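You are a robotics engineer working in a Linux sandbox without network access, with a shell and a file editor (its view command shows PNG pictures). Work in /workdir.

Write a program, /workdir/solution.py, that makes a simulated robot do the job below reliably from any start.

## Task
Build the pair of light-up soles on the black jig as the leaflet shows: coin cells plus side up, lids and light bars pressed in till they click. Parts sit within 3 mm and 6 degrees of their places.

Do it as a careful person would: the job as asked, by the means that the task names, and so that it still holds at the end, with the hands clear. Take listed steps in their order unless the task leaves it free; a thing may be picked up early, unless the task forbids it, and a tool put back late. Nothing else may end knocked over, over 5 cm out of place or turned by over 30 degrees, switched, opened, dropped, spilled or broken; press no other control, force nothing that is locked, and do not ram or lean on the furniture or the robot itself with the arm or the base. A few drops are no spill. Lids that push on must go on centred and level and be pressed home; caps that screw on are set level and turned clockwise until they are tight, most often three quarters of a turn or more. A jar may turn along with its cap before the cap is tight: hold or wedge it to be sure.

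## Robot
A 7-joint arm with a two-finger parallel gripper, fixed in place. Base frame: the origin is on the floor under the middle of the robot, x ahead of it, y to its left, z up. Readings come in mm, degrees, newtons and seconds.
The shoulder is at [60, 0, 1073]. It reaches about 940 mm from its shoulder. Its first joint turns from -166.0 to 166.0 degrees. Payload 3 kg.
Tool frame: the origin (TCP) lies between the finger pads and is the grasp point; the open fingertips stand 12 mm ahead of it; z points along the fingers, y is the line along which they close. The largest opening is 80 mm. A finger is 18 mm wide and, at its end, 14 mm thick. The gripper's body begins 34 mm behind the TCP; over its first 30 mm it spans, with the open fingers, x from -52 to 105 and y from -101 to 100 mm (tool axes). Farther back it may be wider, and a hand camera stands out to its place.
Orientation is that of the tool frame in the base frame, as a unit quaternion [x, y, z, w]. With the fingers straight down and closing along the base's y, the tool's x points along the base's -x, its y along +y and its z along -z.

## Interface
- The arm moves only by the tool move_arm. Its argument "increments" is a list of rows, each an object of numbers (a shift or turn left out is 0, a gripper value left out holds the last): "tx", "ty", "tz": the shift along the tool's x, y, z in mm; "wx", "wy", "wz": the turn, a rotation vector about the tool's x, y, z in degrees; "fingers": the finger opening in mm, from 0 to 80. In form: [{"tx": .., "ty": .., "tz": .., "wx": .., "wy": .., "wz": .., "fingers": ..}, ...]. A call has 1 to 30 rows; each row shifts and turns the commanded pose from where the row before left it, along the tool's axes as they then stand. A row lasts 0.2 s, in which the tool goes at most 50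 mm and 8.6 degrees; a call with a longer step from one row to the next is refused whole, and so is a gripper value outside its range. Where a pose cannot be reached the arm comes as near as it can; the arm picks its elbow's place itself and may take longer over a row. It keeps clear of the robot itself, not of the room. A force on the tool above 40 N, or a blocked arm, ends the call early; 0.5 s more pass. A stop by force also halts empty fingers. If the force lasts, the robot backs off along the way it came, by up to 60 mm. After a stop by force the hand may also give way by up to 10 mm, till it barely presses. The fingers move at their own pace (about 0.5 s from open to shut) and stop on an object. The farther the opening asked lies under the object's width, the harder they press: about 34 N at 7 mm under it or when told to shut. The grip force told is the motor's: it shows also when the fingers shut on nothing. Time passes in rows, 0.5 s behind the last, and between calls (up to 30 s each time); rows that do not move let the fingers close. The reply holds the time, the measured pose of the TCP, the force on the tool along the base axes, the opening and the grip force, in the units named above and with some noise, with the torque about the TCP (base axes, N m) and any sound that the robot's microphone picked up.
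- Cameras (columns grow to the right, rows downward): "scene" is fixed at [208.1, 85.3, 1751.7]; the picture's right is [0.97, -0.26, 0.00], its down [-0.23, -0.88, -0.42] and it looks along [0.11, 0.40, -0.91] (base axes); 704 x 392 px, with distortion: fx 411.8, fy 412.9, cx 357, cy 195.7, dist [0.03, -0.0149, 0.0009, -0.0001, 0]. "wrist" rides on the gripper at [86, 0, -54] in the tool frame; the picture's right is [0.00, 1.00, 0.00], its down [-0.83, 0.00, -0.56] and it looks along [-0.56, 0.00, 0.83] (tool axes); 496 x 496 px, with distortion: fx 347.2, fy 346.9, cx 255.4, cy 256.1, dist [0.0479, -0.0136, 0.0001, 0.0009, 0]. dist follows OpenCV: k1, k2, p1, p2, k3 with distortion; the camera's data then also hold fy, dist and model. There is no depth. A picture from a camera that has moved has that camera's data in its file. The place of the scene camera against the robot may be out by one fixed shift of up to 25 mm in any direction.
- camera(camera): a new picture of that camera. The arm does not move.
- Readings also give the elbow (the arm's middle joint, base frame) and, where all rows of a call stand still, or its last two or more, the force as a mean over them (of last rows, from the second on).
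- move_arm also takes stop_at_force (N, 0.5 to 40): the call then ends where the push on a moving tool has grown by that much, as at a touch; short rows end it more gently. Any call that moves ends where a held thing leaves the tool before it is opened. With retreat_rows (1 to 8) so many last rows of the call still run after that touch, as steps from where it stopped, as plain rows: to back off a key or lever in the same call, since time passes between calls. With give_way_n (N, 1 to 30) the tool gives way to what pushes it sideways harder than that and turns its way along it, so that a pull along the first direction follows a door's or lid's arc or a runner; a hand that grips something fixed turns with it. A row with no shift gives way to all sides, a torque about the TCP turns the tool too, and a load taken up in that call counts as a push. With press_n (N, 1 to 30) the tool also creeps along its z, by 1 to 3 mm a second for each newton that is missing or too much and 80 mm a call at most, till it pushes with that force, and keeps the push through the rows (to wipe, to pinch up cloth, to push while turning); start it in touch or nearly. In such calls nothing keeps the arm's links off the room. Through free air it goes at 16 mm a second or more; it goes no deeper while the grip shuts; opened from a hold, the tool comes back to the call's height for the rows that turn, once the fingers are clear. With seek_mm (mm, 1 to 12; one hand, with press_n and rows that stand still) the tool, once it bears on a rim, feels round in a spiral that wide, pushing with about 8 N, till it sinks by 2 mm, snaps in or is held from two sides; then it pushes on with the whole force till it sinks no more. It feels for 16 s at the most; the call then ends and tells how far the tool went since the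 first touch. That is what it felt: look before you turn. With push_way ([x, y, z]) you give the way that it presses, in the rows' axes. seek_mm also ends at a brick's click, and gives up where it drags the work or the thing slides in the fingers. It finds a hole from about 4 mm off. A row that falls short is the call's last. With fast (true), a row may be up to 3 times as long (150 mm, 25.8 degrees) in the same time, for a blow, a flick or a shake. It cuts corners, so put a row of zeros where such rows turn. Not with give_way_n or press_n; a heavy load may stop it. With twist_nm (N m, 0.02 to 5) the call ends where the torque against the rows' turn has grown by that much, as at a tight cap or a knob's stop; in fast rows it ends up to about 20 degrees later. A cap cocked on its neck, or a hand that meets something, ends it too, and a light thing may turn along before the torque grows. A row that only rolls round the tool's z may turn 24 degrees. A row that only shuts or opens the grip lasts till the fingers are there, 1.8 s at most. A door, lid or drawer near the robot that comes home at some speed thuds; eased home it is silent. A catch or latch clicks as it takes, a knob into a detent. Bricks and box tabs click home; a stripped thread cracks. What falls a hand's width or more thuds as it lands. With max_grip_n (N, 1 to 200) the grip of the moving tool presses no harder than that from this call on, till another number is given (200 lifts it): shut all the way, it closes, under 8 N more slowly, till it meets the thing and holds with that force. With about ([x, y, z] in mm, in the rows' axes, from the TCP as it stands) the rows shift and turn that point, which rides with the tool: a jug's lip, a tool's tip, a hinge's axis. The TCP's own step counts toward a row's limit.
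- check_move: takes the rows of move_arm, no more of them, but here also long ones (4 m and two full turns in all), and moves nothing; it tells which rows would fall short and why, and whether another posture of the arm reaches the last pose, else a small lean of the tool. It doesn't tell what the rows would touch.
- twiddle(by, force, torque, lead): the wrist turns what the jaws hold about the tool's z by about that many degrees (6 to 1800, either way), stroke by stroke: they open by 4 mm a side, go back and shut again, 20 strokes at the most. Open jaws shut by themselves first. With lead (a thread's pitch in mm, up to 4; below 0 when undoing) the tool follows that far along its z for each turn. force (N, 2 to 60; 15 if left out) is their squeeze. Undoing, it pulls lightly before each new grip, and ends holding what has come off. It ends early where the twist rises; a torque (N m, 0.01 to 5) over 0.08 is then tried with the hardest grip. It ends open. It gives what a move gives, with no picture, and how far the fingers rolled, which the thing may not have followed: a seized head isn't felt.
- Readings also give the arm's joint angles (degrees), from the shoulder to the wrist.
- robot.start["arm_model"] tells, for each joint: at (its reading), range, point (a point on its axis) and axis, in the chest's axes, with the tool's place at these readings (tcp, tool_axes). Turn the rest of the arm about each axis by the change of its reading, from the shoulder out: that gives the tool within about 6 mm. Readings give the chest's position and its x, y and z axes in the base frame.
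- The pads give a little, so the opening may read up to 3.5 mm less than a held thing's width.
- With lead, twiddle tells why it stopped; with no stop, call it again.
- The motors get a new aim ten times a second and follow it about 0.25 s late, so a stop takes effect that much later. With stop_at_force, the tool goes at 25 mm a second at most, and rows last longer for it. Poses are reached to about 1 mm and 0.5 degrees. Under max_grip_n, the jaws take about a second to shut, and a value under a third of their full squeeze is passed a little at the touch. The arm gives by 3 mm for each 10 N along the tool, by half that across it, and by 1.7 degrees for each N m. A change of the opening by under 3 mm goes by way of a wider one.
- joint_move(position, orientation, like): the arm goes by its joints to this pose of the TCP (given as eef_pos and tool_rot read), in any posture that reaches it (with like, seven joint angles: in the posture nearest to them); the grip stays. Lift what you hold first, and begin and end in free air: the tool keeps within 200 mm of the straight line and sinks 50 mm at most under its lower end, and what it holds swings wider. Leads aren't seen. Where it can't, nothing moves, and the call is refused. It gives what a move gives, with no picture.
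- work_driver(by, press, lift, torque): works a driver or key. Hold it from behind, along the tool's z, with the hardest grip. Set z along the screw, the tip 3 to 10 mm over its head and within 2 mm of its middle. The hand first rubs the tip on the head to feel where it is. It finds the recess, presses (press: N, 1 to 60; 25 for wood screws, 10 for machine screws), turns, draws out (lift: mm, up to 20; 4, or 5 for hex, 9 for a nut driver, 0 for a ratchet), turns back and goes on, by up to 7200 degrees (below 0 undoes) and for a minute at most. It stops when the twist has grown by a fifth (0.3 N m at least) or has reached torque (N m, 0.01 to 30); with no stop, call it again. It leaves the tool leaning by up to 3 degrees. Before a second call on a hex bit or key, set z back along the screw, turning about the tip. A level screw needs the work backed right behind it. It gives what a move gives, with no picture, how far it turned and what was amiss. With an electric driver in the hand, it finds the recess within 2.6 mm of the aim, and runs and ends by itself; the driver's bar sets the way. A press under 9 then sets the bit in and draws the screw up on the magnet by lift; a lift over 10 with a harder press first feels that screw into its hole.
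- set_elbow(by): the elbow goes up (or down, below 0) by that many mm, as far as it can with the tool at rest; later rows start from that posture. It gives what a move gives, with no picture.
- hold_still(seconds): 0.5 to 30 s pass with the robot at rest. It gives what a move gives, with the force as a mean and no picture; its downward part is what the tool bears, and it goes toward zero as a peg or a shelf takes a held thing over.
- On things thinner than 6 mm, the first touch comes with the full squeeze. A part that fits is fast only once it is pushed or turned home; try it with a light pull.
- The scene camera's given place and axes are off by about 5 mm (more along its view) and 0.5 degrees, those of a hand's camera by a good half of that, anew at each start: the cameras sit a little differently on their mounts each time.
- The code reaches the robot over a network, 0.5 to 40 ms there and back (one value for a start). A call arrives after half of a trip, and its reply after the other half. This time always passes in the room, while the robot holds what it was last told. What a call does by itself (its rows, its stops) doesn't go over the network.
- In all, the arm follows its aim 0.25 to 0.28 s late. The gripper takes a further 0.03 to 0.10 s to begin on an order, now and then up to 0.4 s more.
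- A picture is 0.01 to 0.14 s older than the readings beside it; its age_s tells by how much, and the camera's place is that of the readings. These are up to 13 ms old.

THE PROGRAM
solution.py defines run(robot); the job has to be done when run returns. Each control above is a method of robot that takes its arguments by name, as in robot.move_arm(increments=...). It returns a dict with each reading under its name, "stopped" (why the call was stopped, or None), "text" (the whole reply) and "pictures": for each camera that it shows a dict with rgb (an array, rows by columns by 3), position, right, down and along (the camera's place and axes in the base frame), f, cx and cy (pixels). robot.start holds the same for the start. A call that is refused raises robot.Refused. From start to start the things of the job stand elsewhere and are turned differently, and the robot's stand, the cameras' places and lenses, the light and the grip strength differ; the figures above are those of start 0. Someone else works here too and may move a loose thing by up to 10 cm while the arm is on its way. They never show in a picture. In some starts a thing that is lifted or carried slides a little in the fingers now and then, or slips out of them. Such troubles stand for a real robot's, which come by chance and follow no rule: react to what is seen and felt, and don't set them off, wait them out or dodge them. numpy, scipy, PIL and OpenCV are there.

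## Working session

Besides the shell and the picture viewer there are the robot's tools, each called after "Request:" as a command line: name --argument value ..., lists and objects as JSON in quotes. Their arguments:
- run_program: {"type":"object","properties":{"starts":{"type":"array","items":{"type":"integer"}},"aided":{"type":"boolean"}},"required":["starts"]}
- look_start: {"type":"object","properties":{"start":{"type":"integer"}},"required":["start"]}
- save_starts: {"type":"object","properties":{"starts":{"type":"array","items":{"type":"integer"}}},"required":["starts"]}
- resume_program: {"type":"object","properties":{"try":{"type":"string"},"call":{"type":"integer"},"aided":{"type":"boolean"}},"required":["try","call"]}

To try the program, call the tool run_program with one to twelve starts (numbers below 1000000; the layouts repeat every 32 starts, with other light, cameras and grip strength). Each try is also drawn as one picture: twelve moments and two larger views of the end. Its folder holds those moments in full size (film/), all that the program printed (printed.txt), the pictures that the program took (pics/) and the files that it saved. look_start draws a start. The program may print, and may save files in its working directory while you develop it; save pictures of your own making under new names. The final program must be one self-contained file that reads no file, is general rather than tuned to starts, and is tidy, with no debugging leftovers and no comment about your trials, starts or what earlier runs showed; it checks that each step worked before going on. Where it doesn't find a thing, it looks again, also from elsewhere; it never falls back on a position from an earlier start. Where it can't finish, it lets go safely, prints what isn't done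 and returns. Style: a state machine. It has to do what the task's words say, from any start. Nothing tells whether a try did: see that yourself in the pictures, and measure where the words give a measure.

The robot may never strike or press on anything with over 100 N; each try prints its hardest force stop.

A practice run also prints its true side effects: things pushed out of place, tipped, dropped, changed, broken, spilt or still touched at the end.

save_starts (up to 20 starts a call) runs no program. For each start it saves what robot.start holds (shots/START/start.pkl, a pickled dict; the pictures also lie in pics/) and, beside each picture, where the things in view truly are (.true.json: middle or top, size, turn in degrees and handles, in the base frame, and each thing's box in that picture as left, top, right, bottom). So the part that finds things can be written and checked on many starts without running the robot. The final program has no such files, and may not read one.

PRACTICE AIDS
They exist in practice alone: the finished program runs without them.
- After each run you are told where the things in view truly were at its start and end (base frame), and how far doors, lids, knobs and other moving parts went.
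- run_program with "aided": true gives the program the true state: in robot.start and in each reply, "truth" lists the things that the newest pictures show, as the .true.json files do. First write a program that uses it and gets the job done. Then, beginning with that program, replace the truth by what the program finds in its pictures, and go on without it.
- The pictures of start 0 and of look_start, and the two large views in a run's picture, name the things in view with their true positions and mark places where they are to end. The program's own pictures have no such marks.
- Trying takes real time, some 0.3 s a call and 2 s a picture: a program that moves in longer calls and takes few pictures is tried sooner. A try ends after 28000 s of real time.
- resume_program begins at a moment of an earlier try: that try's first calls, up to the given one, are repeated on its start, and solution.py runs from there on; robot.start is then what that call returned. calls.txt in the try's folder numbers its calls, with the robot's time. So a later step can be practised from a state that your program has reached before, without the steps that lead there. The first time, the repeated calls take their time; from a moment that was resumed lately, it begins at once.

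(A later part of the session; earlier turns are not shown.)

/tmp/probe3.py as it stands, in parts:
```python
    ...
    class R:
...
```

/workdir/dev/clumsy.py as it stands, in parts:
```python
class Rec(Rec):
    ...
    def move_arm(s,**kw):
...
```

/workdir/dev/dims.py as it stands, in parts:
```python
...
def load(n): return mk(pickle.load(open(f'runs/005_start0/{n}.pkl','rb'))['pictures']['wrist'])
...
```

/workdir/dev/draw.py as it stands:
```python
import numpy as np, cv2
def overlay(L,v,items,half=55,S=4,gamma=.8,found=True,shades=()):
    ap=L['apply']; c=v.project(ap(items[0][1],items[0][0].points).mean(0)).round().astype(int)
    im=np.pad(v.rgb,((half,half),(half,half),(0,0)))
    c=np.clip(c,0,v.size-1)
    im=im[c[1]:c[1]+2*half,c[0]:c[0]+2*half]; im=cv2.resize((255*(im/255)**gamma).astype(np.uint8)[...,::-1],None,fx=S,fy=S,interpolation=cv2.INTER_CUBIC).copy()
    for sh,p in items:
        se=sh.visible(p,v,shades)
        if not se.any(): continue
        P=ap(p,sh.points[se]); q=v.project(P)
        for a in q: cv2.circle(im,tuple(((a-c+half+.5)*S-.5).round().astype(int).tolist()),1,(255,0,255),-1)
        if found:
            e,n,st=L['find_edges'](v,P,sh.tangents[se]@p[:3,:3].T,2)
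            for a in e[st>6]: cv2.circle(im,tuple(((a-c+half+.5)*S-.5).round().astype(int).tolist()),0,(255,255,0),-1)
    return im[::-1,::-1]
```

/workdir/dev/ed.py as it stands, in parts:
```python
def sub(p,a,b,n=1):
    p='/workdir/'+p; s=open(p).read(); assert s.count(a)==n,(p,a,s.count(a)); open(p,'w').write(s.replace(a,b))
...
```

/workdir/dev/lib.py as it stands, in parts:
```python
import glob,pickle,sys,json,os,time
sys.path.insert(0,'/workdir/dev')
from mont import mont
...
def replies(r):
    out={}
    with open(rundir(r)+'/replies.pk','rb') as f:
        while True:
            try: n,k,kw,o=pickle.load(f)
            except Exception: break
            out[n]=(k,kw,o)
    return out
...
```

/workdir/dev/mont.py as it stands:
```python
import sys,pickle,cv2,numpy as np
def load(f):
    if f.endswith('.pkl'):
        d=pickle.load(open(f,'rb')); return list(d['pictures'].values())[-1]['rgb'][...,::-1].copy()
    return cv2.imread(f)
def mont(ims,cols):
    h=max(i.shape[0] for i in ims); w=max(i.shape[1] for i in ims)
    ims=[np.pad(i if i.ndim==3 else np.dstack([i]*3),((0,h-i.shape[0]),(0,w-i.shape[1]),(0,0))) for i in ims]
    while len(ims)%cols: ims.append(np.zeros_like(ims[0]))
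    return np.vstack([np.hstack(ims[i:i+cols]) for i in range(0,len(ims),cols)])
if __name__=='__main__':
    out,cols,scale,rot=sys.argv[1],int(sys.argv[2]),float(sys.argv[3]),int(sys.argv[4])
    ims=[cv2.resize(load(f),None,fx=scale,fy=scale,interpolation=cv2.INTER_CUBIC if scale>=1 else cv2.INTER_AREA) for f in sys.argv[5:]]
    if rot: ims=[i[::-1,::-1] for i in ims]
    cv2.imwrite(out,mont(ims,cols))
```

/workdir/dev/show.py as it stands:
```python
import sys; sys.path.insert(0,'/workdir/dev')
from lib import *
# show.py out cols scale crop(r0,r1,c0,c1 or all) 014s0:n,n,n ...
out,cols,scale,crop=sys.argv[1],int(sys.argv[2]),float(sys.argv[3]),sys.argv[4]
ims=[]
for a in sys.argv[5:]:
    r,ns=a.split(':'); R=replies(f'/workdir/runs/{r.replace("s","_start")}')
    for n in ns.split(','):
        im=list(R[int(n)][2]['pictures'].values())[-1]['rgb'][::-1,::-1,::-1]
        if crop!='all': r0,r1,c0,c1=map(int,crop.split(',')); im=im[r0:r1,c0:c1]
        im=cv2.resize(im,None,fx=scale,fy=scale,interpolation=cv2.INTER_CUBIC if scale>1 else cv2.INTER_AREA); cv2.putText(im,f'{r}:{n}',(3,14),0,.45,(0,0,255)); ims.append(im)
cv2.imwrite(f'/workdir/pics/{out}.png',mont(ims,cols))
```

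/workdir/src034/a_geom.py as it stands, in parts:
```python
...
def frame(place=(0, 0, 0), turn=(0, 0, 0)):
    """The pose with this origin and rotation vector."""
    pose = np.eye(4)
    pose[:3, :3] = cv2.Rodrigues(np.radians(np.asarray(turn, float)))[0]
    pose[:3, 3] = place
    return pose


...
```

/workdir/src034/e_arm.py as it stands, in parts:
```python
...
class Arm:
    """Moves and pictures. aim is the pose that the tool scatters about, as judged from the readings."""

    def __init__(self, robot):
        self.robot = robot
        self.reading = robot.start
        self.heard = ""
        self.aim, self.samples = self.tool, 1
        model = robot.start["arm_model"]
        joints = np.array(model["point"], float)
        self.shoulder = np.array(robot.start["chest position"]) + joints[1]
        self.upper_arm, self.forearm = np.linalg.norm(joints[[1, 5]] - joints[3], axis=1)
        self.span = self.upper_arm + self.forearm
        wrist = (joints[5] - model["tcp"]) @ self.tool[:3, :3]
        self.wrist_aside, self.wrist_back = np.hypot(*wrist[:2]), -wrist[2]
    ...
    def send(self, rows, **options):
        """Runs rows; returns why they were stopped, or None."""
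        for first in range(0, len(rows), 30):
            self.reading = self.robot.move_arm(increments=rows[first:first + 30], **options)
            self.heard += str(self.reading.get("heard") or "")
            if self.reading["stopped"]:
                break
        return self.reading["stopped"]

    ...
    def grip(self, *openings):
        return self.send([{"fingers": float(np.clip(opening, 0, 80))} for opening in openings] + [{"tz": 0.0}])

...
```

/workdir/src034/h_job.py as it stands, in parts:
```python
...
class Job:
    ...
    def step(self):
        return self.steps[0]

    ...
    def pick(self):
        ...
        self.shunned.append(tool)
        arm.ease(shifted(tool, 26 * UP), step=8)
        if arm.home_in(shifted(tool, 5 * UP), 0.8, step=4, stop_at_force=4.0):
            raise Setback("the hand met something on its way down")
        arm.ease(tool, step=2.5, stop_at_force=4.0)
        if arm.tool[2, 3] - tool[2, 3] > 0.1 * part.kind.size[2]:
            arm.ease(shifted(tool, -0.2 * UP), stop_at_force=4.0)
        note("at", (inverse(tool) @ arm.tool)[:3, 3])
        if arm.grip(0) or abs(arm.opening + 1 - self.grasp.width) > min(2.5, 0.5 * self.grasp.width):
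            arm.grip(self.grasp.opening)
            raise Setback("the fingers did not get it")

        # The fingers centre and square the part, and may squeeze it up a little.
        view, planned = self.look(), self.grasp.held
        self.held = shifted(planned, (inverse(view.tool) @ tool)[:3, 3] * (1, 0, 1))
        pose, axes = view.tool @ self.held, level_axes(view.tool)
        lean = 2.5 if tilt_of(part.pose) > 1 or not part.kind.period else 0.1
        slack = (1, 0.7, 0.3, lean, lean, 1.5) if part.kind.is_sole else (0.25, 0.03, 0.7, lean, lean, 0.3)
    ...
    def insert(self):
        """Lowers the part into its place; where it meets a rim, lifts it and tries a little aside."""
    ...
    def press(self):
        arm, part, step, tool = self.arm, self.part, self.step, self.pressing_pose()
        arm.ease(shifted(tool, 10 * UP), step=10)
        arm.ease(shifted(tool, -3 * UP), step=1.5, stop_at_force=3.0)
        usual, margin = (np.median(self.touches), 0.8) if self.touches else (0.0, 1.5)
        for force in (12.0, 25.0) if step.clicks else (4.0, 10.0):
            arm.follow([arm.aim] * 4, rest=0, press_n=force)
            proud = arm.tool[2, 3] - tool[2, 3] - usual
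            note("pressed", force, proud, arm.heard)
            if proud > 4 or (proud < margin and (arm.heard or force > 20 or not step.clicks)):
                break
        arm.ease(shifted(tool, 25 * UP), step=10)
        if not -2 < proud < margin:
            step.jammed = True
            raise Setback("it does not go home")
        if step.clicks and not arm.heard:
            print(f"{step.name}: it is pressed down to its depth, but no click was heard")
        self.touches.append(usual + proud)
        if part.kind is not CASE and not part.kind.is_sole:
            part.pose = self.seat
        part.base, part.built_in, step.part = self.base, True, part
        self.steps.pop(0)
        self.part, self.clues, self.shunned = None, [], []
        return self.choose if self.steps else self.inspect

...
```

```bash
cd /workdir && cat runs/034_start170/printed.txt; python - <<'E'
L=[l.split() for l in open('runs/034_start170/calls.txt')]
s=''.join('c' if l[3]=='camera' else 'm' if l[3]=='move_arm' else 'X' for l in L)
for i in range(200,len(s),100): print(i+1,s[i:i+100])
import glob
P=sorted(int(f.split('/')[-1].split('_')[0]) for f in glob.glob('runs/034_start170/pics/*_wrist.png'))[1:]
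cams=[int(l[0]) for l in L if l[3]=='camera']
print(len(P),len(cams))
import json
for p,c in list(zip(P,cams))[-45:]:
    j=json.load(open(f'runs/034_start170/pics/{p:03d}_wrist.json')); print(c,p,[round(x) for x in j['position']],end=' | ')
E
grep -n "^def choose_grasp" -A75 src/g_grasp.py
```

```text
blue light bar in the left sole: the fingers did not get it
Both soles are built.
201 mmmmcmmcmcmmmmmmmmmmmmcmmmmmcmmmmcmmcmcmmmmmmmmcmmmmmcmmmmcmmcmcmmmmmmmmmmmcmmmmmcmmmmcmmcmcmmmmmmmm
301 cmmmmmcmmmmmmmcmcmcmcmcmcmcmmmmcmmcmcmmmmmmmmmmcmmmmmcmmmmcmmcmcmmmmmmcmmmmmcmmmmcmmcmcmmmmmcmmmmmcm
401 mmmmcmmcmcmmmmmmmmmmmcmmmmmcmc
100 100
223 255 [312, 462, 890] | 229 261 [489, 167, 864] | 234 267 [488, 165, 810] | 237 270 [382, 393, 859] | 239 272 [383, 390, 848] | 248 282 [382, 391, 892] | 254 288 [334, 322, 868] | 259 293 [333, 323, 810] | 262 297 [337, 512, 859] | 264 299 [335, 512, 847] | 276 311 [335, 511, 888] | 282 318 [473, 319, 868] | 287 323 [474, 318, 811] | 290 326 [431, 413, 862] | 292 328 [432, 415, 848] | 301 338 [431, 416, 890] | 307 344 [328, 722, 835] | 315 353 [127, 683, 993] | 317 355 [207, 643, 1010] | 319 357 [304, 650, 991] | 321 359 [298, 676, 894] | 323 361 [207, 640, 910] | 325 363 [114, 700, 924] | 327 366 [175, 767, 905] | 332 371 [175, 765, 844] | 335 374 [380, 510, 894] | 337 376 [380, 510, 879] | 348 387 [358, 486, 888] | 354 394 [451, 257, 837] | 359 399 [451, 258, 780] | 362 402 [398, 429, 831] | 364 404 [398, 428, 817] | 371 412 [408, 440, 888] | 377 418 [231, 373, 866] | 382 423 [231, 374, 812] | 385 426 [386, 538, 864] | 387 428 [383, 536, 849] | 393 435 [385, 535, 888] | 399 441 [663, 483, 851] | 405 447 [663, 484, 794] | 408 451 [447, 457, 845] | 410 453 [449, 459, 830] | 422 465 [456, 465, 889] | 428 471 [454, 444, 1001] | 430 473 [428, 498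, 1024] | 183:def choose_grasp(room, part, seat, base, shunned=(), leeway=0.0):
184-    """The best way to take a part for its seat: upright, with room, and unlike the shunned tool poses."""
185-    kind, arm = part.kind, room.arm
186-    options = []
187-    for cost, grasp in grasps(kind, part.pose, 5 * (kind is CELL and room.board_under(part) is not None)):
188-        tool = part.pose @ grasp.tool
189-        if arm.reaches(tool, 6) and apply(tool, finger_points(grasp.opening))[:, 2].min() > room.table + 0.15:
190-            tried = sum(np.linalg.norm(turn_of(inverse(other) @ tool)) < 25 and gap(other, tool) < 12
191-                        for other in shunned)
192-            cost += abs(arm.twist(tool) - EASY_TWIST) / 25 + 40 * tried + 15 * (not arm.reaches(tool))
193-            options.append((cost, tool, grasp))
194-    best = (np.inf, None)
195-    for cost, tool, grasp in sorted(options, key=lambda option: option[0]):
196-        if cost >= best[0]:
197-            break
198-        way_down = [shifted(tool, z * UP) for z in (55, 25, 0)]
199-        space = room.clearance(way_down, grasp.opening, [part], working=True, leeway=leeway)
200-        if space > 0.3:
201-            ends = seatings(room, kind, grasp.held, grasp.width, seat, base)
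202-            cost += ends[0][0] if ends else 60 + 150 * next(layings(kind, grasp.held, grasp.width))[0]
203-            cost += 0.6 * max(0, 8 - space) ** 2
204-            if cost < best[0]:
205-                best = (cost, grasp)
206-    return best[1]
207-
208-
```

```bash
cd /workdir && grep -A12 "== blue light bar in the left" runs/035_start170/steps.txt | cut -c1-200; cat > solution.py <<'E'
def run(robot):
    print(robot.start['text'][:700])
    robot.camera(camera="wrist"); robot.camera(camera="scene")
E
sed -n 305,316p runs/034_start170/calls.txt; python - <<'E'
import cv2,numpy as np
ims=[cv2.imread(f'/workdir/runs/034_start170/pics/{n}_wrist.png')[::-1,::-1] for n in (344,361,366,371)]
cv2.imwrite('/workdir/pics/m170.png',cv2.resize(np.hstack(ims),None,fx=.8,fy=.8))
E
```

```text
328 == blue light bar in the left sole [230.4 747.6 740.1] pitch 20.01 twist 87.88 width 8.90
330 track blue light bar 0.76 [-0.8 0.1] -0.28
334 at [-0.4 -0.1 -0.7]
336 gripped blue light bar 7.90 0.79 [0.2 0.0 0.3]
339 in hand blue light bar [0.0 -0.0 0.0] [0.0 -0.0 0.0]
339 track left sole 0.86 [0.1 0.2] -0.20
341 in hand blue light bar [-0.0 -0.0 0.0] [-0.0 -0.0 -0.0]
343 down [0.4 -0.7 4.2] left 0.09 False [0.1 0.5 -0.2] 
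347 track left sole 0.81 [-0.0 -0.2] 0.00
347 track blue light bar 1.00 [-0.3 0.8] -0.15
350 pressed 12.00 -0.09 snap
351 == blue light bar in the right sole [535.7 199.8 740.3] pitch 20.00 twist -57.30 width 8.90
353 track blue light bar 0.51 [0.3 0.8] 0.64
305 396.0 s move_arm
306 401.6 s move_arm
307 401.7 s camera
308 403.1 s move_arm
309 404.9 s move_arm
310 406.0 s move_arm
311 406.8 s move_arm
312 408.6 s move_arm
313 410.1 s move_arm
314 414.9 s move_arm
315 414.9 s camera
316 417.1 s move_arm
```

View /workdir/pics/m170.png

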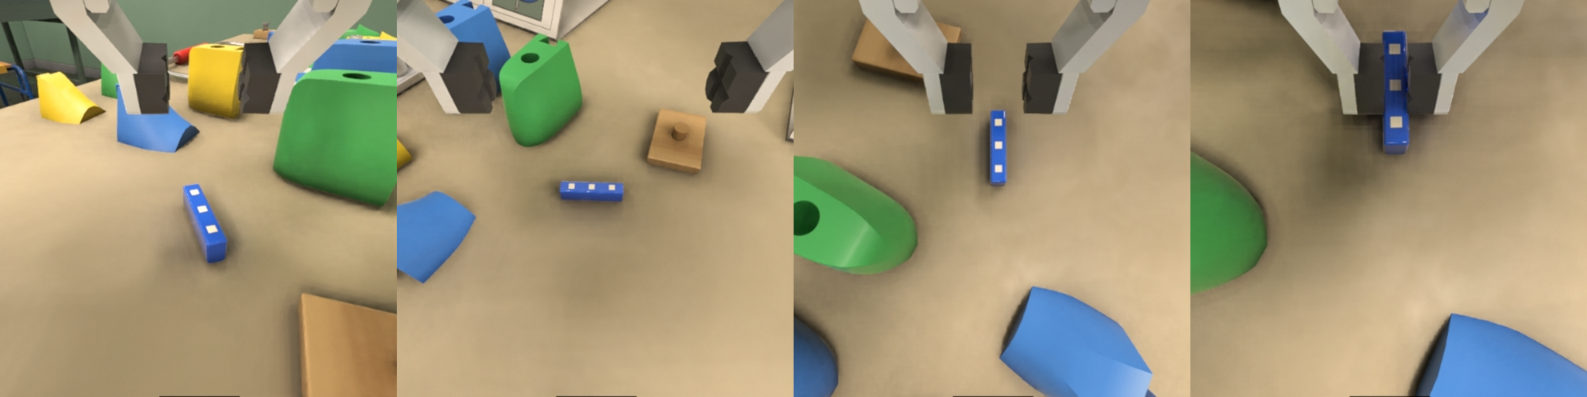

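Request:
resume_program --try "034_start170" --call 311

```text
start 170: the program ran to its end; ended at 407 s after 2 calls; force stops 1, the hardest at 40 N; side effects: ls blue l is still touched; picture: runs/045_start170/film.png
truly, at the start (base frame, mm): left trainer sole middle [327.0, 673.0, 751.0], turned -48.0 degrees; battery case middle [139.0, 681.0, 748.0], turned -28.0 degrees; coin cell middle [311.0, 785.0, 759.0], turned -30.0 degrees; forefoot pad middle [231.0, 460.0, 746.0], turned -25.0 degrees; right trainer sole middle [541.0, 286.0, 751.0], turned 43.0 degrees; battery case middle [649.0, 431.0, 748.0], turned -41.0 degrees; coin cell middle [605.0, 350.0, 759.0], turned -45.0 degrees; forefoot pad middle [737.0, 421.0, 746.0], turned -121.0 degrees; light bar middle [314.0, 406.0, 746.0], turned 13.0 degrees; light bar middle [231.0, 747.0, 746.0], turned -90.0 degrees; battery lid middle [150.0, 532.0, 744.0], turned 110.0 degrees; light bar middle [402.0, 365.0, 746.0], turned -124.0 degrees; light bar middle [536.0, 199.0, 746.0], turned -125.0 degrees; battery lid middle [466.0, 248.0, 744.0], turned -164.0 degrees; small top block middle [43.0, 674.0, 757.0], turned -42.0 degrees; medium top block middle [-11.0, 730.0, 758.0], turned -47.0 degrees
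truly, at the end (base frame, mm): left trainer sole middle [413.0, 564.0, 761.0], turned -45.0 degrees; forefoot pad middle [231.0, 460.0, 746.0], turned -25.0 degrees; right trainer sole middle [486.0, 491.0, 761.0], turned -45.0 degrees; forefoot pad middle [737.0, 421.0, 746.0], turned -121.0 degrees; light bar middle [397.0, 571.0, 771.0], turned -45.0 degrees; light bar middle [229.0, 748.0, 746.0], turned -105.0 degrees; light bar middle [493.0, 475.0, 771.0], turned 135.0 degrees; light bar middle [536.0, 199.0, 746.0], turned -125.0 degrees; battery lid middle [445.0, 450.0, 775.0], turned 135.0 degrees; parts board middle [311.0, 785.0, 748.0], turned -30.0 degrees; medium heel part middle [205.0, 834.0, 770.0], turned -42.0 degrees; large top block middle [113.0, 743.0, 759.0], turned -43.0 degrees; large heel part middle [148.0, 891.0, 772.0], turned -44.0 degrees; small heel part middle [67.0, 809.0, 768.0], turned -47.0 degrees; small top block middle [43.0, 674.0, 757.0], turned -42.0 degrees; medium top block middle [-11.0, 730.0, 758.0], turned -47.0 degrees
t: 406.8
eef_pos: [232.1, 747.0, 762.0]
tool_rot: [0.976, -0.131, -0.172, -0.026]
contact_force: [0.7, -1.5, 5.5]
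mean force: [-0.52, -1.3, 2.71]
moment: [-0.02, -0.05, 0.01]
opening: 7.8
finger_force: 40.0
joint angles: [55.2, 70.6, 30.3, 60.8, -10.5, 54.4, -91.6]
elbow: [207.2, 285.1, 1109.1]
joints allow a turn about the tool's z of: [230.0, -130.0]
chest position: [0.1, -0.2, 1073.1]
chest axes: [[1.0, 0.0, 0.0], [0.0, 1.0, 0.0002], [0.0, -0.0002, 1.0]]
stops so far: 1, the hardest at 40 N
stopped in row 1: the force on the tool passed its limit at 40 N (the readings are from after the stop); the commanded pose is now the measured one
```

Request:
resume_program --try "034_start170" --call 310

```text
start 170: the program ran to its end; ended at 406 s after 2 calls; force stops 0; side effects: none; picture: runs/046_start170/film.png
truly, at the start (base frame, mm): left trainer sole middle [327.0, 673.0, 751.0], turned -48.0 degrees; battery case middle [139.0, 681.0, 748.0], turned -28.0 degrees; coin cell middle [311.0, 785.0, 759.0], turned -30.0 degrees; forefoot pad middle [231.0, 460.0, 746.0], turned -25.0 degrees; right trainer sole middle [541.0, 286.0, 751.0], turned 43.0 degrees; battery case middle [649.0, 431.0, 748.0], turned -41.0 degrees; coin cell middle [605.0, 350.0, 759.0], turned -45.0 degrees; forefoot pad middle [737.0, 421.0, 746.0], turned -121.0 degrees; light bar middle [314.0, 406.0, 746.0], turned 13.0 degrees; light bar middle [231.0, 747.0, 746.0], turned -90.0 degrees; battery lid middle [150.0, 532.0, 744.0], turned 110.0 degrees; light bar middle [402.0, 365.0, 746.0], turned -124.0 degrees; light bar middle [536.0, 199.0, 746.0], turned -125.0 degrees; battery lid middle [466.0, 248.0, 744.0], turned -164.0 degrees; small top block middle [43.0, 674.0, 757.0], turned -42.0 degrees; medium top block middle [-11.0, 730.0, 758.0], turned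 -47.0 degrees
truly, at the end (base frame, mm): left trainer sole middle [413.0, 564.0, 761.0], turned -45.0 degrees; forefoot pad middle [231.0, 460.0, 746.0], turned -25.0 degrees; right trainer sole middle [486.0, 491.0, 761.0], turned -45.0 degrees; forefoot pad middle [737.0, 421.0, 746.0], turned -121.0 degrees; light bar middle [397.0, 571.0, 771.0], turned -45.0 degrees; light bar middle [231.0, 747.0, 746.0], turned -90.0 degrees; light bar middle [493.0, 475.0, 771.0], turned 135.0 degrees; light bar middle [536.0, 199.0, 746.0], turned -125.0 degrees; battery lid middle [445.0, 450.0, 775.0], turned 135.0 degrees; parts board middle [311.0, 785.0, 748.0], turned -30.0 degrees; medium heel part middle [205.0, 834.0, 770.0], turned -42.0 degrees; large top block middle [113.0, 743.0, 759.0], turned -43.0 degrees; large heel part middle [148.0, 891.0, 772.0], turned -44.0 degrees; small heel part middle [67.0, 809.0, 768.0], turned -47.0 degrees; small top block middle [43.0, 674.0, 757.0], turned -42.0 degrees; medium top block middle [-11.0, 730.0, 758.0], turned -47.0 degrees
t: 406.0
eef_pos: [231.3, 746.7, 758.9]
tool_rot: [0.976, -0.129, -0.175, -0.026]
contact_force: [0.3, 0.1, -0.1]
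moment: [-0.03, -0.02, -0.02]
opening: 26.1
finger_force: 0.1
joint angles: [55.1, 70.9, 30.5, 60.8, -10.4, 54.3, -91.9]
elbow: [211.3, 289.0, 1108.8]
joints allow a turn about the tool's z of: [230.0, -130.0]
chest position: [0.1, -0.0, 1073.1]
chest axes: [[1.0, 0.0, 0.0], [0.0, 1.0, 0.0], [0.0, 0.0, 1.0]]
```

```bash
cd /workdir; sh final.sh; grep -h "passed its limit" runs/0[123]*/log.txt | wc -l; grep "passed its limit" runs/0[123]*/log.txt | awk -F'|' '{print substr($1,1,90), $(NF)}' | cut -c1-190; sed -n 1,75p src/g_grasp.py; grep -n "heard" src/*.py
```

```text
4
runs/015_start0/log.txt:135 move_arm 2 {'press_n': 9.0, 'seek_mm': 3.5, 'push_way': [-0.00  stopped in row 2: the force on the tool passed its limit at 40 N (the readings are from after the 
runs/015_start0/log.txt:359 move_arm 5 {} t: 465.4   stopped in row 2: the force on the tool passed its limit at 40 N (the readings are from after the stop); the commanded pose is now the me
runs/020_start92/log.txt:267 move_arm 2 {} t: 702.1   stopped in row 1: the force on the tool passed its limit at 40 N (the readings are from after the stop); the commanded pose is now the m
runs/030_start144/log.txt:512 move_arm 2 {} t: 712.7   stopped in row 1: the force on the tool passed its limit at 40 N (the readings are from after the stop); the commanded pose is now the 
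# ---------------------------------------------------------------- grasps

PAD_POINTS = grid(np.linspace(-9, 9, 37), (0,), np.linspace(-6, FINGERTIP, 73))
PAD_POINT_AREA = 0.125


class Grasp:
    """tool: the tool's pose in the part's frame; width: that of the part between the fingers.

    With a skew the hand is turned against a slim part, which swings square as the fingers shut;
    held is then the part's pose in the tool's frame.
    """

    def __init__(self, tool, width, skew=0):
        self.held, self.width = inverse(tool), width
        self.tool = about(apply(tool, (0, 0, 8)), level((0, 0, 0), skew)) @ tool if skew else tool
        self.opening = min(80.0, width + (18 if width > 50 else 10) + 0.45 * abs(skew))


def corner_grip(site, height, tip, pitch):
    """A grip with the fingertips so far over a part's foot, the patch where the pads touch centred on the site."""
    pose = hand_pose((0, 0, 0), 0, pitch)
    pads = apply(pose, PAD_POINTS)
    touching = pads[pads[:, 2] - pads[:, 2].min() + tip < height]
    return site @ shifted(pose, (-touching[:, 0].mean(), 0, tip - pads[:, 2].min() - height / 2))


def touch_area(kind, tool):
    """How much of a finger's pad lies against the part."""
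    pads = apply(tool, PAD_POINTS) - kind.middle
    inside = (abs(pads) < kind.size / 2 - 0.3).all(1)
    if not kind.period:
        inside &= np.linalg.norm(pads[:, :2], axis=1) < (kind.radius if abs(tool[2, 1]) > 0.5 else 4.5)
    return inside.sum() * PAD_POINT_AREA


def grasps(kind, pose, room_below):
    """The ways to take a part that lies like this, each with a cost."""
    up = pose[2, :3]
    if kind.period:
        axes = [((side, 0, 0), kind.grip_width, 0) for side in (-1, 1)]
        axes += [((0, side, 0), kind.size[1], 25) for side in (-1, 1) if kind.size[1] < 60]
    else:
        first = np.arctan2(up[0], -up[1])
        axes = [((np.cos(a), np.sin(a), 0), kind.grip_width, 0) for a in first + np.radians(np.arange(0, 360, 15))]
    axes += [((0, 0, side), kind.size[2], 25) for side in (-1, 1)]
    for axis, width, cost in axes:
        roll = np.degrees(np.arcsin(min(1, abs(up @ axis))))
        if roll > 32:
            continue
        site = frame(kind.middle + (0, kind.grip_y, 0))
        z = unit(up - (up @ axis) * np.array(axis))
        site[:3, :3] = np.c_[np.cross(axis, z), axis, z]
        flat, is_slim = abs(z[2]) > 0.96, max(width, abs(z) @ kind.size) < 15
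        for pitch in (*range(-52, 33, 4), 34):
            price = cost + abs(pitch) + 1.5 * roll
            skews = (0, -15, 15, -28, 28, -40, 40) if is_slim and abs(pitch) < 22 else (0,)
            if flat and (z[2] > 0 or kind is CELL):
                tip = max(kind.grip_z - 0.03 * abs(pitch), 0.5 - room_below)
                for along in (0, -7, 7, -14, 14, -19, 19):
                    if along == 0 or (kind.period and abs(along) < abs(site[:3, 0]) @ kind.size - 24 < 30):
                        tool = corner_grip(site @ frame((along, 0, 0)), kind.size[2], tip, pitch)
                        for skew in skews:
                            yield price + abs(along) ** 1.3 + 2.5 * abs(skew), Grasp(tool, width, skew)
            if up[2] < 0.999 or pitch == 0:
                for offset in grid((0, -5, 5), (0,), (4, 1.5, 0, -1.8, -4)):
                    tool = site @ hand_pose((0, 0, 0), 0, pitch) @ frame(offset - FINGERTIP * UP)
                    area = touch_area(kind, tool)
                    for skew in skews if area > 9 else ():
                        yield price + 20 + abs(offset[0]) + 300 / area + 2.5 * abs(skew), Grasp(tool, width, skew)


def protrusion(held, span=0.0):
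    """How far a held part's foot stands out beyond the fingertips, taken over this span across both."""
    return apply(inverse(held), grid((-9, 9), (-span / 2, span / 2), (FINGERTIP,)))[:, 2].min()
src/e_arm.py:20:        self.heard = ""
src/e_arm.py:129:            self.heard += str(self.reading.get("heard") or "")
src/h_job.py:340:        arm.heard = ""
src/h_job.py:360:            note("down", (inverse(self.seat) @ arm.tool @ self.held)[:3, 3], "left", left, bool(blocked), np.array(arm.reading["contact_force"]), arm.heard)
src/h_job.py:361:            if arm.heard or left < 1.2:
src/h_job.py:413:            note("pressed", force, proud, arm.heard)
src/h_job.py:414:            if proud > 4 or (proud < margin and (arm.heard or force > 20 or not step.clicks)):
src/h_job.py:420:        if step.clicks and not arm.heard:
src/h_job.py:421:            print(f"{step.name}: it is pressed down to its depth, but no click was heard")
```

```bash
cd /workdir && awk '$1>=500 && $1<=516' runs/030_start144/steps.txt | cut -c1-200; sed -n 511,513p runs/030_start144/log.txt | cut -c1-330; python - <<'E'
import sys; sys.path.insert(0,'/workdir/dev')
from lib import *
import glob
# skewed grips in dev runs: opening before the grip tells the skew
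for f in sorted(glob.glob('/workdir/runs/0[23]*_start*/replies.pk')):
    d=f[:-11]
    try: R=replies(d)
    except Exception: continue
    for i,r in R.items():
        inc=r[1].get('increments',[{}])
        if len(inc)==2 and inc[0]=={'fingers':0.0} and 'opening' in R[i-1][2]:
            o0,o1=R[i-1][2]['opening'],r[2]['opening']
            if o1<14 and o0-o1>15 and o1>2: print(d[-12:],i,o0,o1,r[2]['contact_force'],r[2]['stopped'] and 'STOP')
E
```

```text
505 sighting 0.77 [-221.4 -196.2 6.6]
505 examined 0.89 [-222.8 -195.8 6.2] 4.64
505 found [-222.8 -195.8 6.2] 4.64
505 == blue light bar in the right sole [47.6 582.3 739.8] pitch 4.64 twist 71.59 width 8.90
507 track blue light bar 0.94 [0.1 -0.1] -0.13
511 at [0.2 -0.3 0.2]
513 gripped blue light bar 10.40 0.86 [-0.3 -0.0 2.0]
516 in hand blue light bar [-0.0 0.0 -0.0] [0.0 -0.0 0.0]
516 track right sole 0.76 [-0.6 0.3] 0.69
511 move_arm 2 {'give_way_n': 12.0, 'stop_at_force': 4.0} t: 712.0 | eef_pos: [47.6, 581.3, 756.6] | tool_rot: [0.988, -0.149, 0.007, -0.039] | contact_force: [1.0, -0.4, 0.1] | moment: [0.0, -0.01, 0.01] | opening: 18.4 | finger_force: 0.1 | joint angles: [72.9, 38.2, 16.0, 119.4, -30.5, 21.7, -49.3]
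512 move_arm 2 {} t: 712.7 | eef_pos: [47.7, 581.4, 759.1] | tool_rot: [0.988, -0.15, 0.006, -0.04] | contact_force: [-0.7, 0.6, 0.8] | mean force: [-0.05, -2.59, 5.85] | moment: [-0.05, -0.02, 0.01] | opening: 10.4 | finger_force: 0.5 | joint angles: [72.7, 37.9, 16.2, 119.6, -30.3, 21.9, -49.4] | stops so far: 1, the hardest a
513 camera wrist
021_start106 343 25.9 8.3 [0.6, -0.3, 0.9] None
022_start138 398 26.1 8.3 [0.0, -0.1, 0.5] None
030_start146 481 26.2 8.6 [0.0, -0.3, 1.0] None
031_start140 406 32.5 8.2 [0.1, 0.1, 0.3] None
031_start146 583 25.8 8.4 [0.8, -1.3, 0.3] None
031_start150 478 35.2 11.9 [-1.5, -3.4, 15.3] None
031_start151 244 30.4 2.4 [0.2, -1.5, 12.3] None
031_start151 282 30.5 2.8 [-3.6, 1.1, 16.0] None
032_start156 390 26.0 8.0 [-0.1, -0.4, -0.2] None
032_start159 338 25.9 8.1 [0.3, -0.2, 1.7] None
035_start170 335 25.9 7.9 [0.0, 0.8, 1.4] None
```

```bash
cd /workdir && cat > solution.py <<'E'
def run(robot):
    r=robot.move_arm(increments=[{"fingers":10.4},{"fingers":0.0},{"tz":0.0}])
    print(r['t'],r['eef_pos'],r['contact_force'],r['opening'],r['stopped'])
E
```

```text
(no output)
```

Request:
resume_program --try "034_start170" --call 310

```text
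start 170: the program ran to its end; ended at 408 s after 1 calls; force stops 0; side effects: ls blue l is still touched; picture: runs/047_start170/film.png
truly, at the start (base frame, mm): left trainer sole middle [327.0, 673.0, 751.0], turned -48.0 degrees; battery case middle [139.0, 681.0, 748.0], turned -28.0 degrees; coin cell middle [311.0, 785.0, 759.0], turned -30.0 degrees; forefoot pad middle [231.0, 460.0, 746.0], turned -25.0 degrees; right trainer sole middle [541.0, 286.0, 751.0], turned 43.0 degrees; battery case middle [649.0, 431.0, 748.0], turned -41.0 degrees; coin cell middle [605.0, 350.0, 759.0], turned -45.0 degrees; forefoot pad middle [737.0, 421.0, 746.0], turned -121.0 degrees; light bar middle [314.0, 406.0, 746.0], turned 13.0 degrees; light bar middle [231.0, 747.0, 746.0], turned -90.0 degrees; battery lid middle [150.0, 532.0, 744.0], turned 110.0 degrees; light bar middle [402.0, 365.0, 746.0], turned -124.0 degrees; light bar middle [536.0, 199.0, 746.0], turned -125.0 degrees; battery lid middle [466.0, 248.0, 744.0], turned -164.0 degrees; small top block middle [43.0, 674.0, 757.0], turned -42.0 degrees; medium top block middle [-11.0, 730.0, 758.0], turned -47.0 degrees
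truly, at the end (base frame, mm): left trainer sole middle [413.0, 564.0, 761.0], turned -45.0 degrees; forefoot pad middle [231.0, 460.0, 746.0], turned -25.0 degrees; right trainer sole middle [486.0, 491.0, 761.0], turned -45.0 degrees; forefoot pad middle [737.0, 421.0, 746.0], turned -121.0 degrees; light bar middle [397.0, 571.0, 771.0], turned -45.0 degrees; light bar middle [229.0, 747.0, 747.0], turned -105.0 degrees; light bar middle [493.0, 475.0, 771.0], turned 135.0 degrees; light bar middle [536.0, 199.0, 746.0], turned -125.0 degrees; battery lid middle [445.0, 450.0, 775.0], turned 135.0 degrees; parts board middle [311.0, 785.0, 748.0], turned -30.0 degrees; medium heel part middle [205.0, 834.0, 770.0], turned -42.0 degrees; large top block middle [113.0, 743.0, 759.0], turned -43.0 degrees; large heel part middle [148.0, 891.0, 772.0], turned -44.0 degrees; small heel part middle [67.0, 809.0, 768.0], turned -47.0 degrees; small top block middle [43.0, 674.0, 757.0], turned -42.0 degrees; medium top block middle [-11.0, 730.0, 758.0], turned -47.0 degrees
407.5 [231.4, 746.5, 758.9] [-0.6, -0.5, -0.1] 8.2 None
```

```bash
cd /workdir && python - <<'E'
import sys; sys.path.insert(0,'dev')
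from ed import *
sub('src/g_grasp.py','''    With a skew the hand is turned against a slim part, which swings square as the fingers shut;
    held is then the part's pose in the tool's frame.
''','''    With a skew the hand is turned against a slim part, which swings square as the fingers shut in two stages;
    held is then the part's pose in the tool's frame.
''')
sub('src/g_grasp.py','''0.45 * abs(skew))
''','''0.45 * abs(skew))
        self.stages = (width + 1.5, 0) if skew else (0,)
''')
sub('src/h_job.py','''        if arm.grip(0) or abs(arm.opening + 1 - self.grasp.width) > min(2.5, 0.5 * self.grasp.width):
''','''        stopped = arm.grip(*self.grasp.stages)
        if stopped or abs(arm.opening + 1 - self.grasp.width) > min(2.5, 0.5 * self.grasp.width):
''')
sub('src/e_arm.py','''        self.heard = ""
''','''        self.clicked = False
''')
sub('src/e_arm.py','''            self.heard += str(self.reading.get("heard") or "")
''','''            self.clicked |= any(sound in str(self.reading.get("heard")) for sound in ("snap", "click"))
''')
sub('src/e_arm.py','''    """Moves and pictures. aim is the pose that the tool scatters about, as judged from the readings."""
''','''    """Moves and pictures.

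    aim: the pose that the tool scatters about, as judged from the readings.
    clicked: whether a click has been heard since it was last cleared.
    """
''')
s=open('src/h_job.py').read()
s=s.replace('arm.heard = ""','arm.clicked = False').replace('arm.heard','arm.clicked')
open('src/h_job.py','w').write(s)
sub('src/h_job.py','''        if not -2 < proud < margin:
''','''        if not -2 < proud < (2.0 if step.clicks and arm.clicked else margin):
''')
sub('src/h_job.py','''        self.part, self.clues, self.shunned = None, [], []
        return self.choose if''','''        self.part, self.clues, self.shunned, arm.clicked = None, [], [], False
        return self.choose if''')
E
diff -r src src034; sh final.sh; python dev/lint.py; awk 'length>120' solution.py; sed -n 300,320p src/h_job.py
```

```text
diff -r src/e_arm.py src034/e_arm.py
15,19c15
<     """Moves and pictures.
< 
<     aim: the pose that the tool scatters about, as judged from the readings.
<     clicked: whether a click has been heard since it was last cleared.
<     """
---
>     """Moves and pictures. aim is the pose that the tool scatters about, as judged from the readings."""
24c20
<         self.clicked = False
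---
>         self.heard = ""
133c129
<             self.clicked |= any(sound in str(self.reading.get("heard")) for sound in ("snap", "click"))
---
>             self.heard += str(self.reading.get("heard") or "")
diff -r src/g_grasp.py src034/g_grasp.py
10c10
<     With a skew the hand is turned against a slim part, which swings square as the fingers shut in two stages;
---
>     With a skew the hand is turned against a slim part, which swings square as the fingers shut;
18d17
<         self.stages = (width + 1.5, 0) if skew else (0,)
diff -r src/h_job.py src034/h_job.py
296,297c296
<         stopped = arm.grip(*self.grasp.stages)
<         if stopped or abs(arm.opening + 1 - self.grasp.width) > min(2.5, 0.5 * self.grasp.width):
---
>         if arm.grip(0) or abs(arm.opening + 1 - self.grasp.width) > min(2.5, 0.5 * self.grasp.width):
341c340
<         arm.clicked = False
---
>         arm.heard = ""
361,362c360,361
<             note("down", (inverse(self.seat) @ arm.tool @ self.held)[:3, 3], "left", left, bool(blocked), np.array(arm.reading["contact_force"]), arm.clicked)
<             if arm.clicked or left < 1.2:
---
>             note("down", (inverse(self.seat) @ arm.tool @ self.held)[:3, 3], "left", left, bool(blocked), np.array(arm.reading["contact_force"]), arm.heard)
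>             if arm.heard or left < 1.2:
414,415c413,414
<             note("pressed", force, proud, arm.clicked)
<             if proud > 4 or (proud < margin and (arm.clicked or force > 20 or not step.clicks)):
---
>             note("pressed", force, proud, arm.heard)
>             if proud > 4 or (proud < margin and (arm.heard or force > 20 or not step.clicks)):
418c417
<         if not -2 < proud < (2.0 if step.clicks and arm.clicked else margin):
---
>         if not -2 < proud < margin:
421c420
<         if step.clicks and not arm.clicked:
---
>         if step.clicks and not arm.heard:
428c427
<         self.part, self.clues, self.shunned, arm.clicked = None, [], [], False
---
>         self.part, self.clues, self.shunned = None, [], []
unused edge_scores row
unused edge_scores row
unused edge_scores row
undefined [] 2038 lines

        # The fingers centre and square the part, and may squeeze it up a little.
        view, planned = self.look(), self.grasp.held
        self.held = shifted(planned, (inverse(view.tool) @ tool)[:3, 3] * (1, 0, 1))
        pose, axes = view.tool @ self.held, level_axes(view.tool)
        lean = 2.5 if tilt_of(part.pose) > 1 or not part.kind.period else 0.1
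        slack = (1, 0.7, 0.3, lean, lean, 1.5) if part.kind.is_sole else (0.25, 0.03, 0.7, lean, lean, 0.3)
        raised = search(part.kind.shape, [pose], np.outer(np.arange(-1, 3.1, 0.25), UP), [view])[0]
        fits = [fit(part.kind.shape, guess, [view], slack, (3, 2, 1.5), axes) for guess in (pose, raised)]
        pose, support = fits[int(fits[1][1] > fits[0][1] + 0.12)]
        if support > 0.5:
            self.held = inverse(view.tool) @ pose
        note("gripped", part.kind, pose, arm.opening, support, self.held[:3, 3] - planned[:3, 3])
        self.room.parts.remove(part)
        part.base = None
        if self.near_seat(part.pose):
            # It only needs shifting, and a lid that has caught its case must not draw it out.
            yaw = yaw_of(inverse(self.seat) @ part.pose)
            self.turn = level((0, 0, 0), yaw - wrap(yaw, part.kind.period or 1))
            self.shunned.pop()
            return self.insert
```

```bash
cd /workdir && python - <<'E'
import glob,re
for f in sorted(glob.glob('runs/0*_start*/steps.txt')):
    name=''
    for l in open(f):
        if ' == ' in l: name=l
        if ' found ' in l and 'lid' in name:
            if float(l.split()[-1])>60: print(f,l.strip())
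E
```

```text
runs/022_start134/steps.txt 452 found [-256.8 -200.6 4.3] 180.00
runs/022_start134/steps.txt 471 found [-200.0 -201.7 17.4] 90.00
runs/022_start134/steps.txt 490 found [-199.5 -199.2 17.4] 90.00
runs/022_start137/steps.txt 276 found [-33.0 -128.6 9.9] 162.70
runs/022_start137/steps.txt 300 found [-33.2 -130.6 9.5] 162.84
runs/022_start137/steps.txt 319 found [-58.0 -179.7 17.4] 90.00
runs/022_start137/steps.txt 339 found [-35.1 -216.6 4.3] 180.00
runs/022_start137/steps.txt 358 found [-42.1 -179.5 17.4] 90.00
runs/022_start137/steps.txt 377 found [-38.7 -185.8 4.3] 180.00
runs/022_start137/steps.txt 396 found [-42.1 -180.8 17.4] 90.00
runs/022_start137/steps.txt 415 found [-59.9 -180.0 17.4] 90.00
runs/030_start134/steps.txt 574 found [33.1 -133.6 4.3] 180.00
runs/030_start134/steps.txt 592 found [42.1 -180.3 4.3] 180.00
runs/030_start134/steps.txt 610 found [62.5 -179.7 17.4] 90.00
```

```bash
cd /workdir && python dev/show.py lidin 3 3.2 170,310,170,310 022s134:448,450,452 030s134:588,590,592
```

```text
(no output)
```

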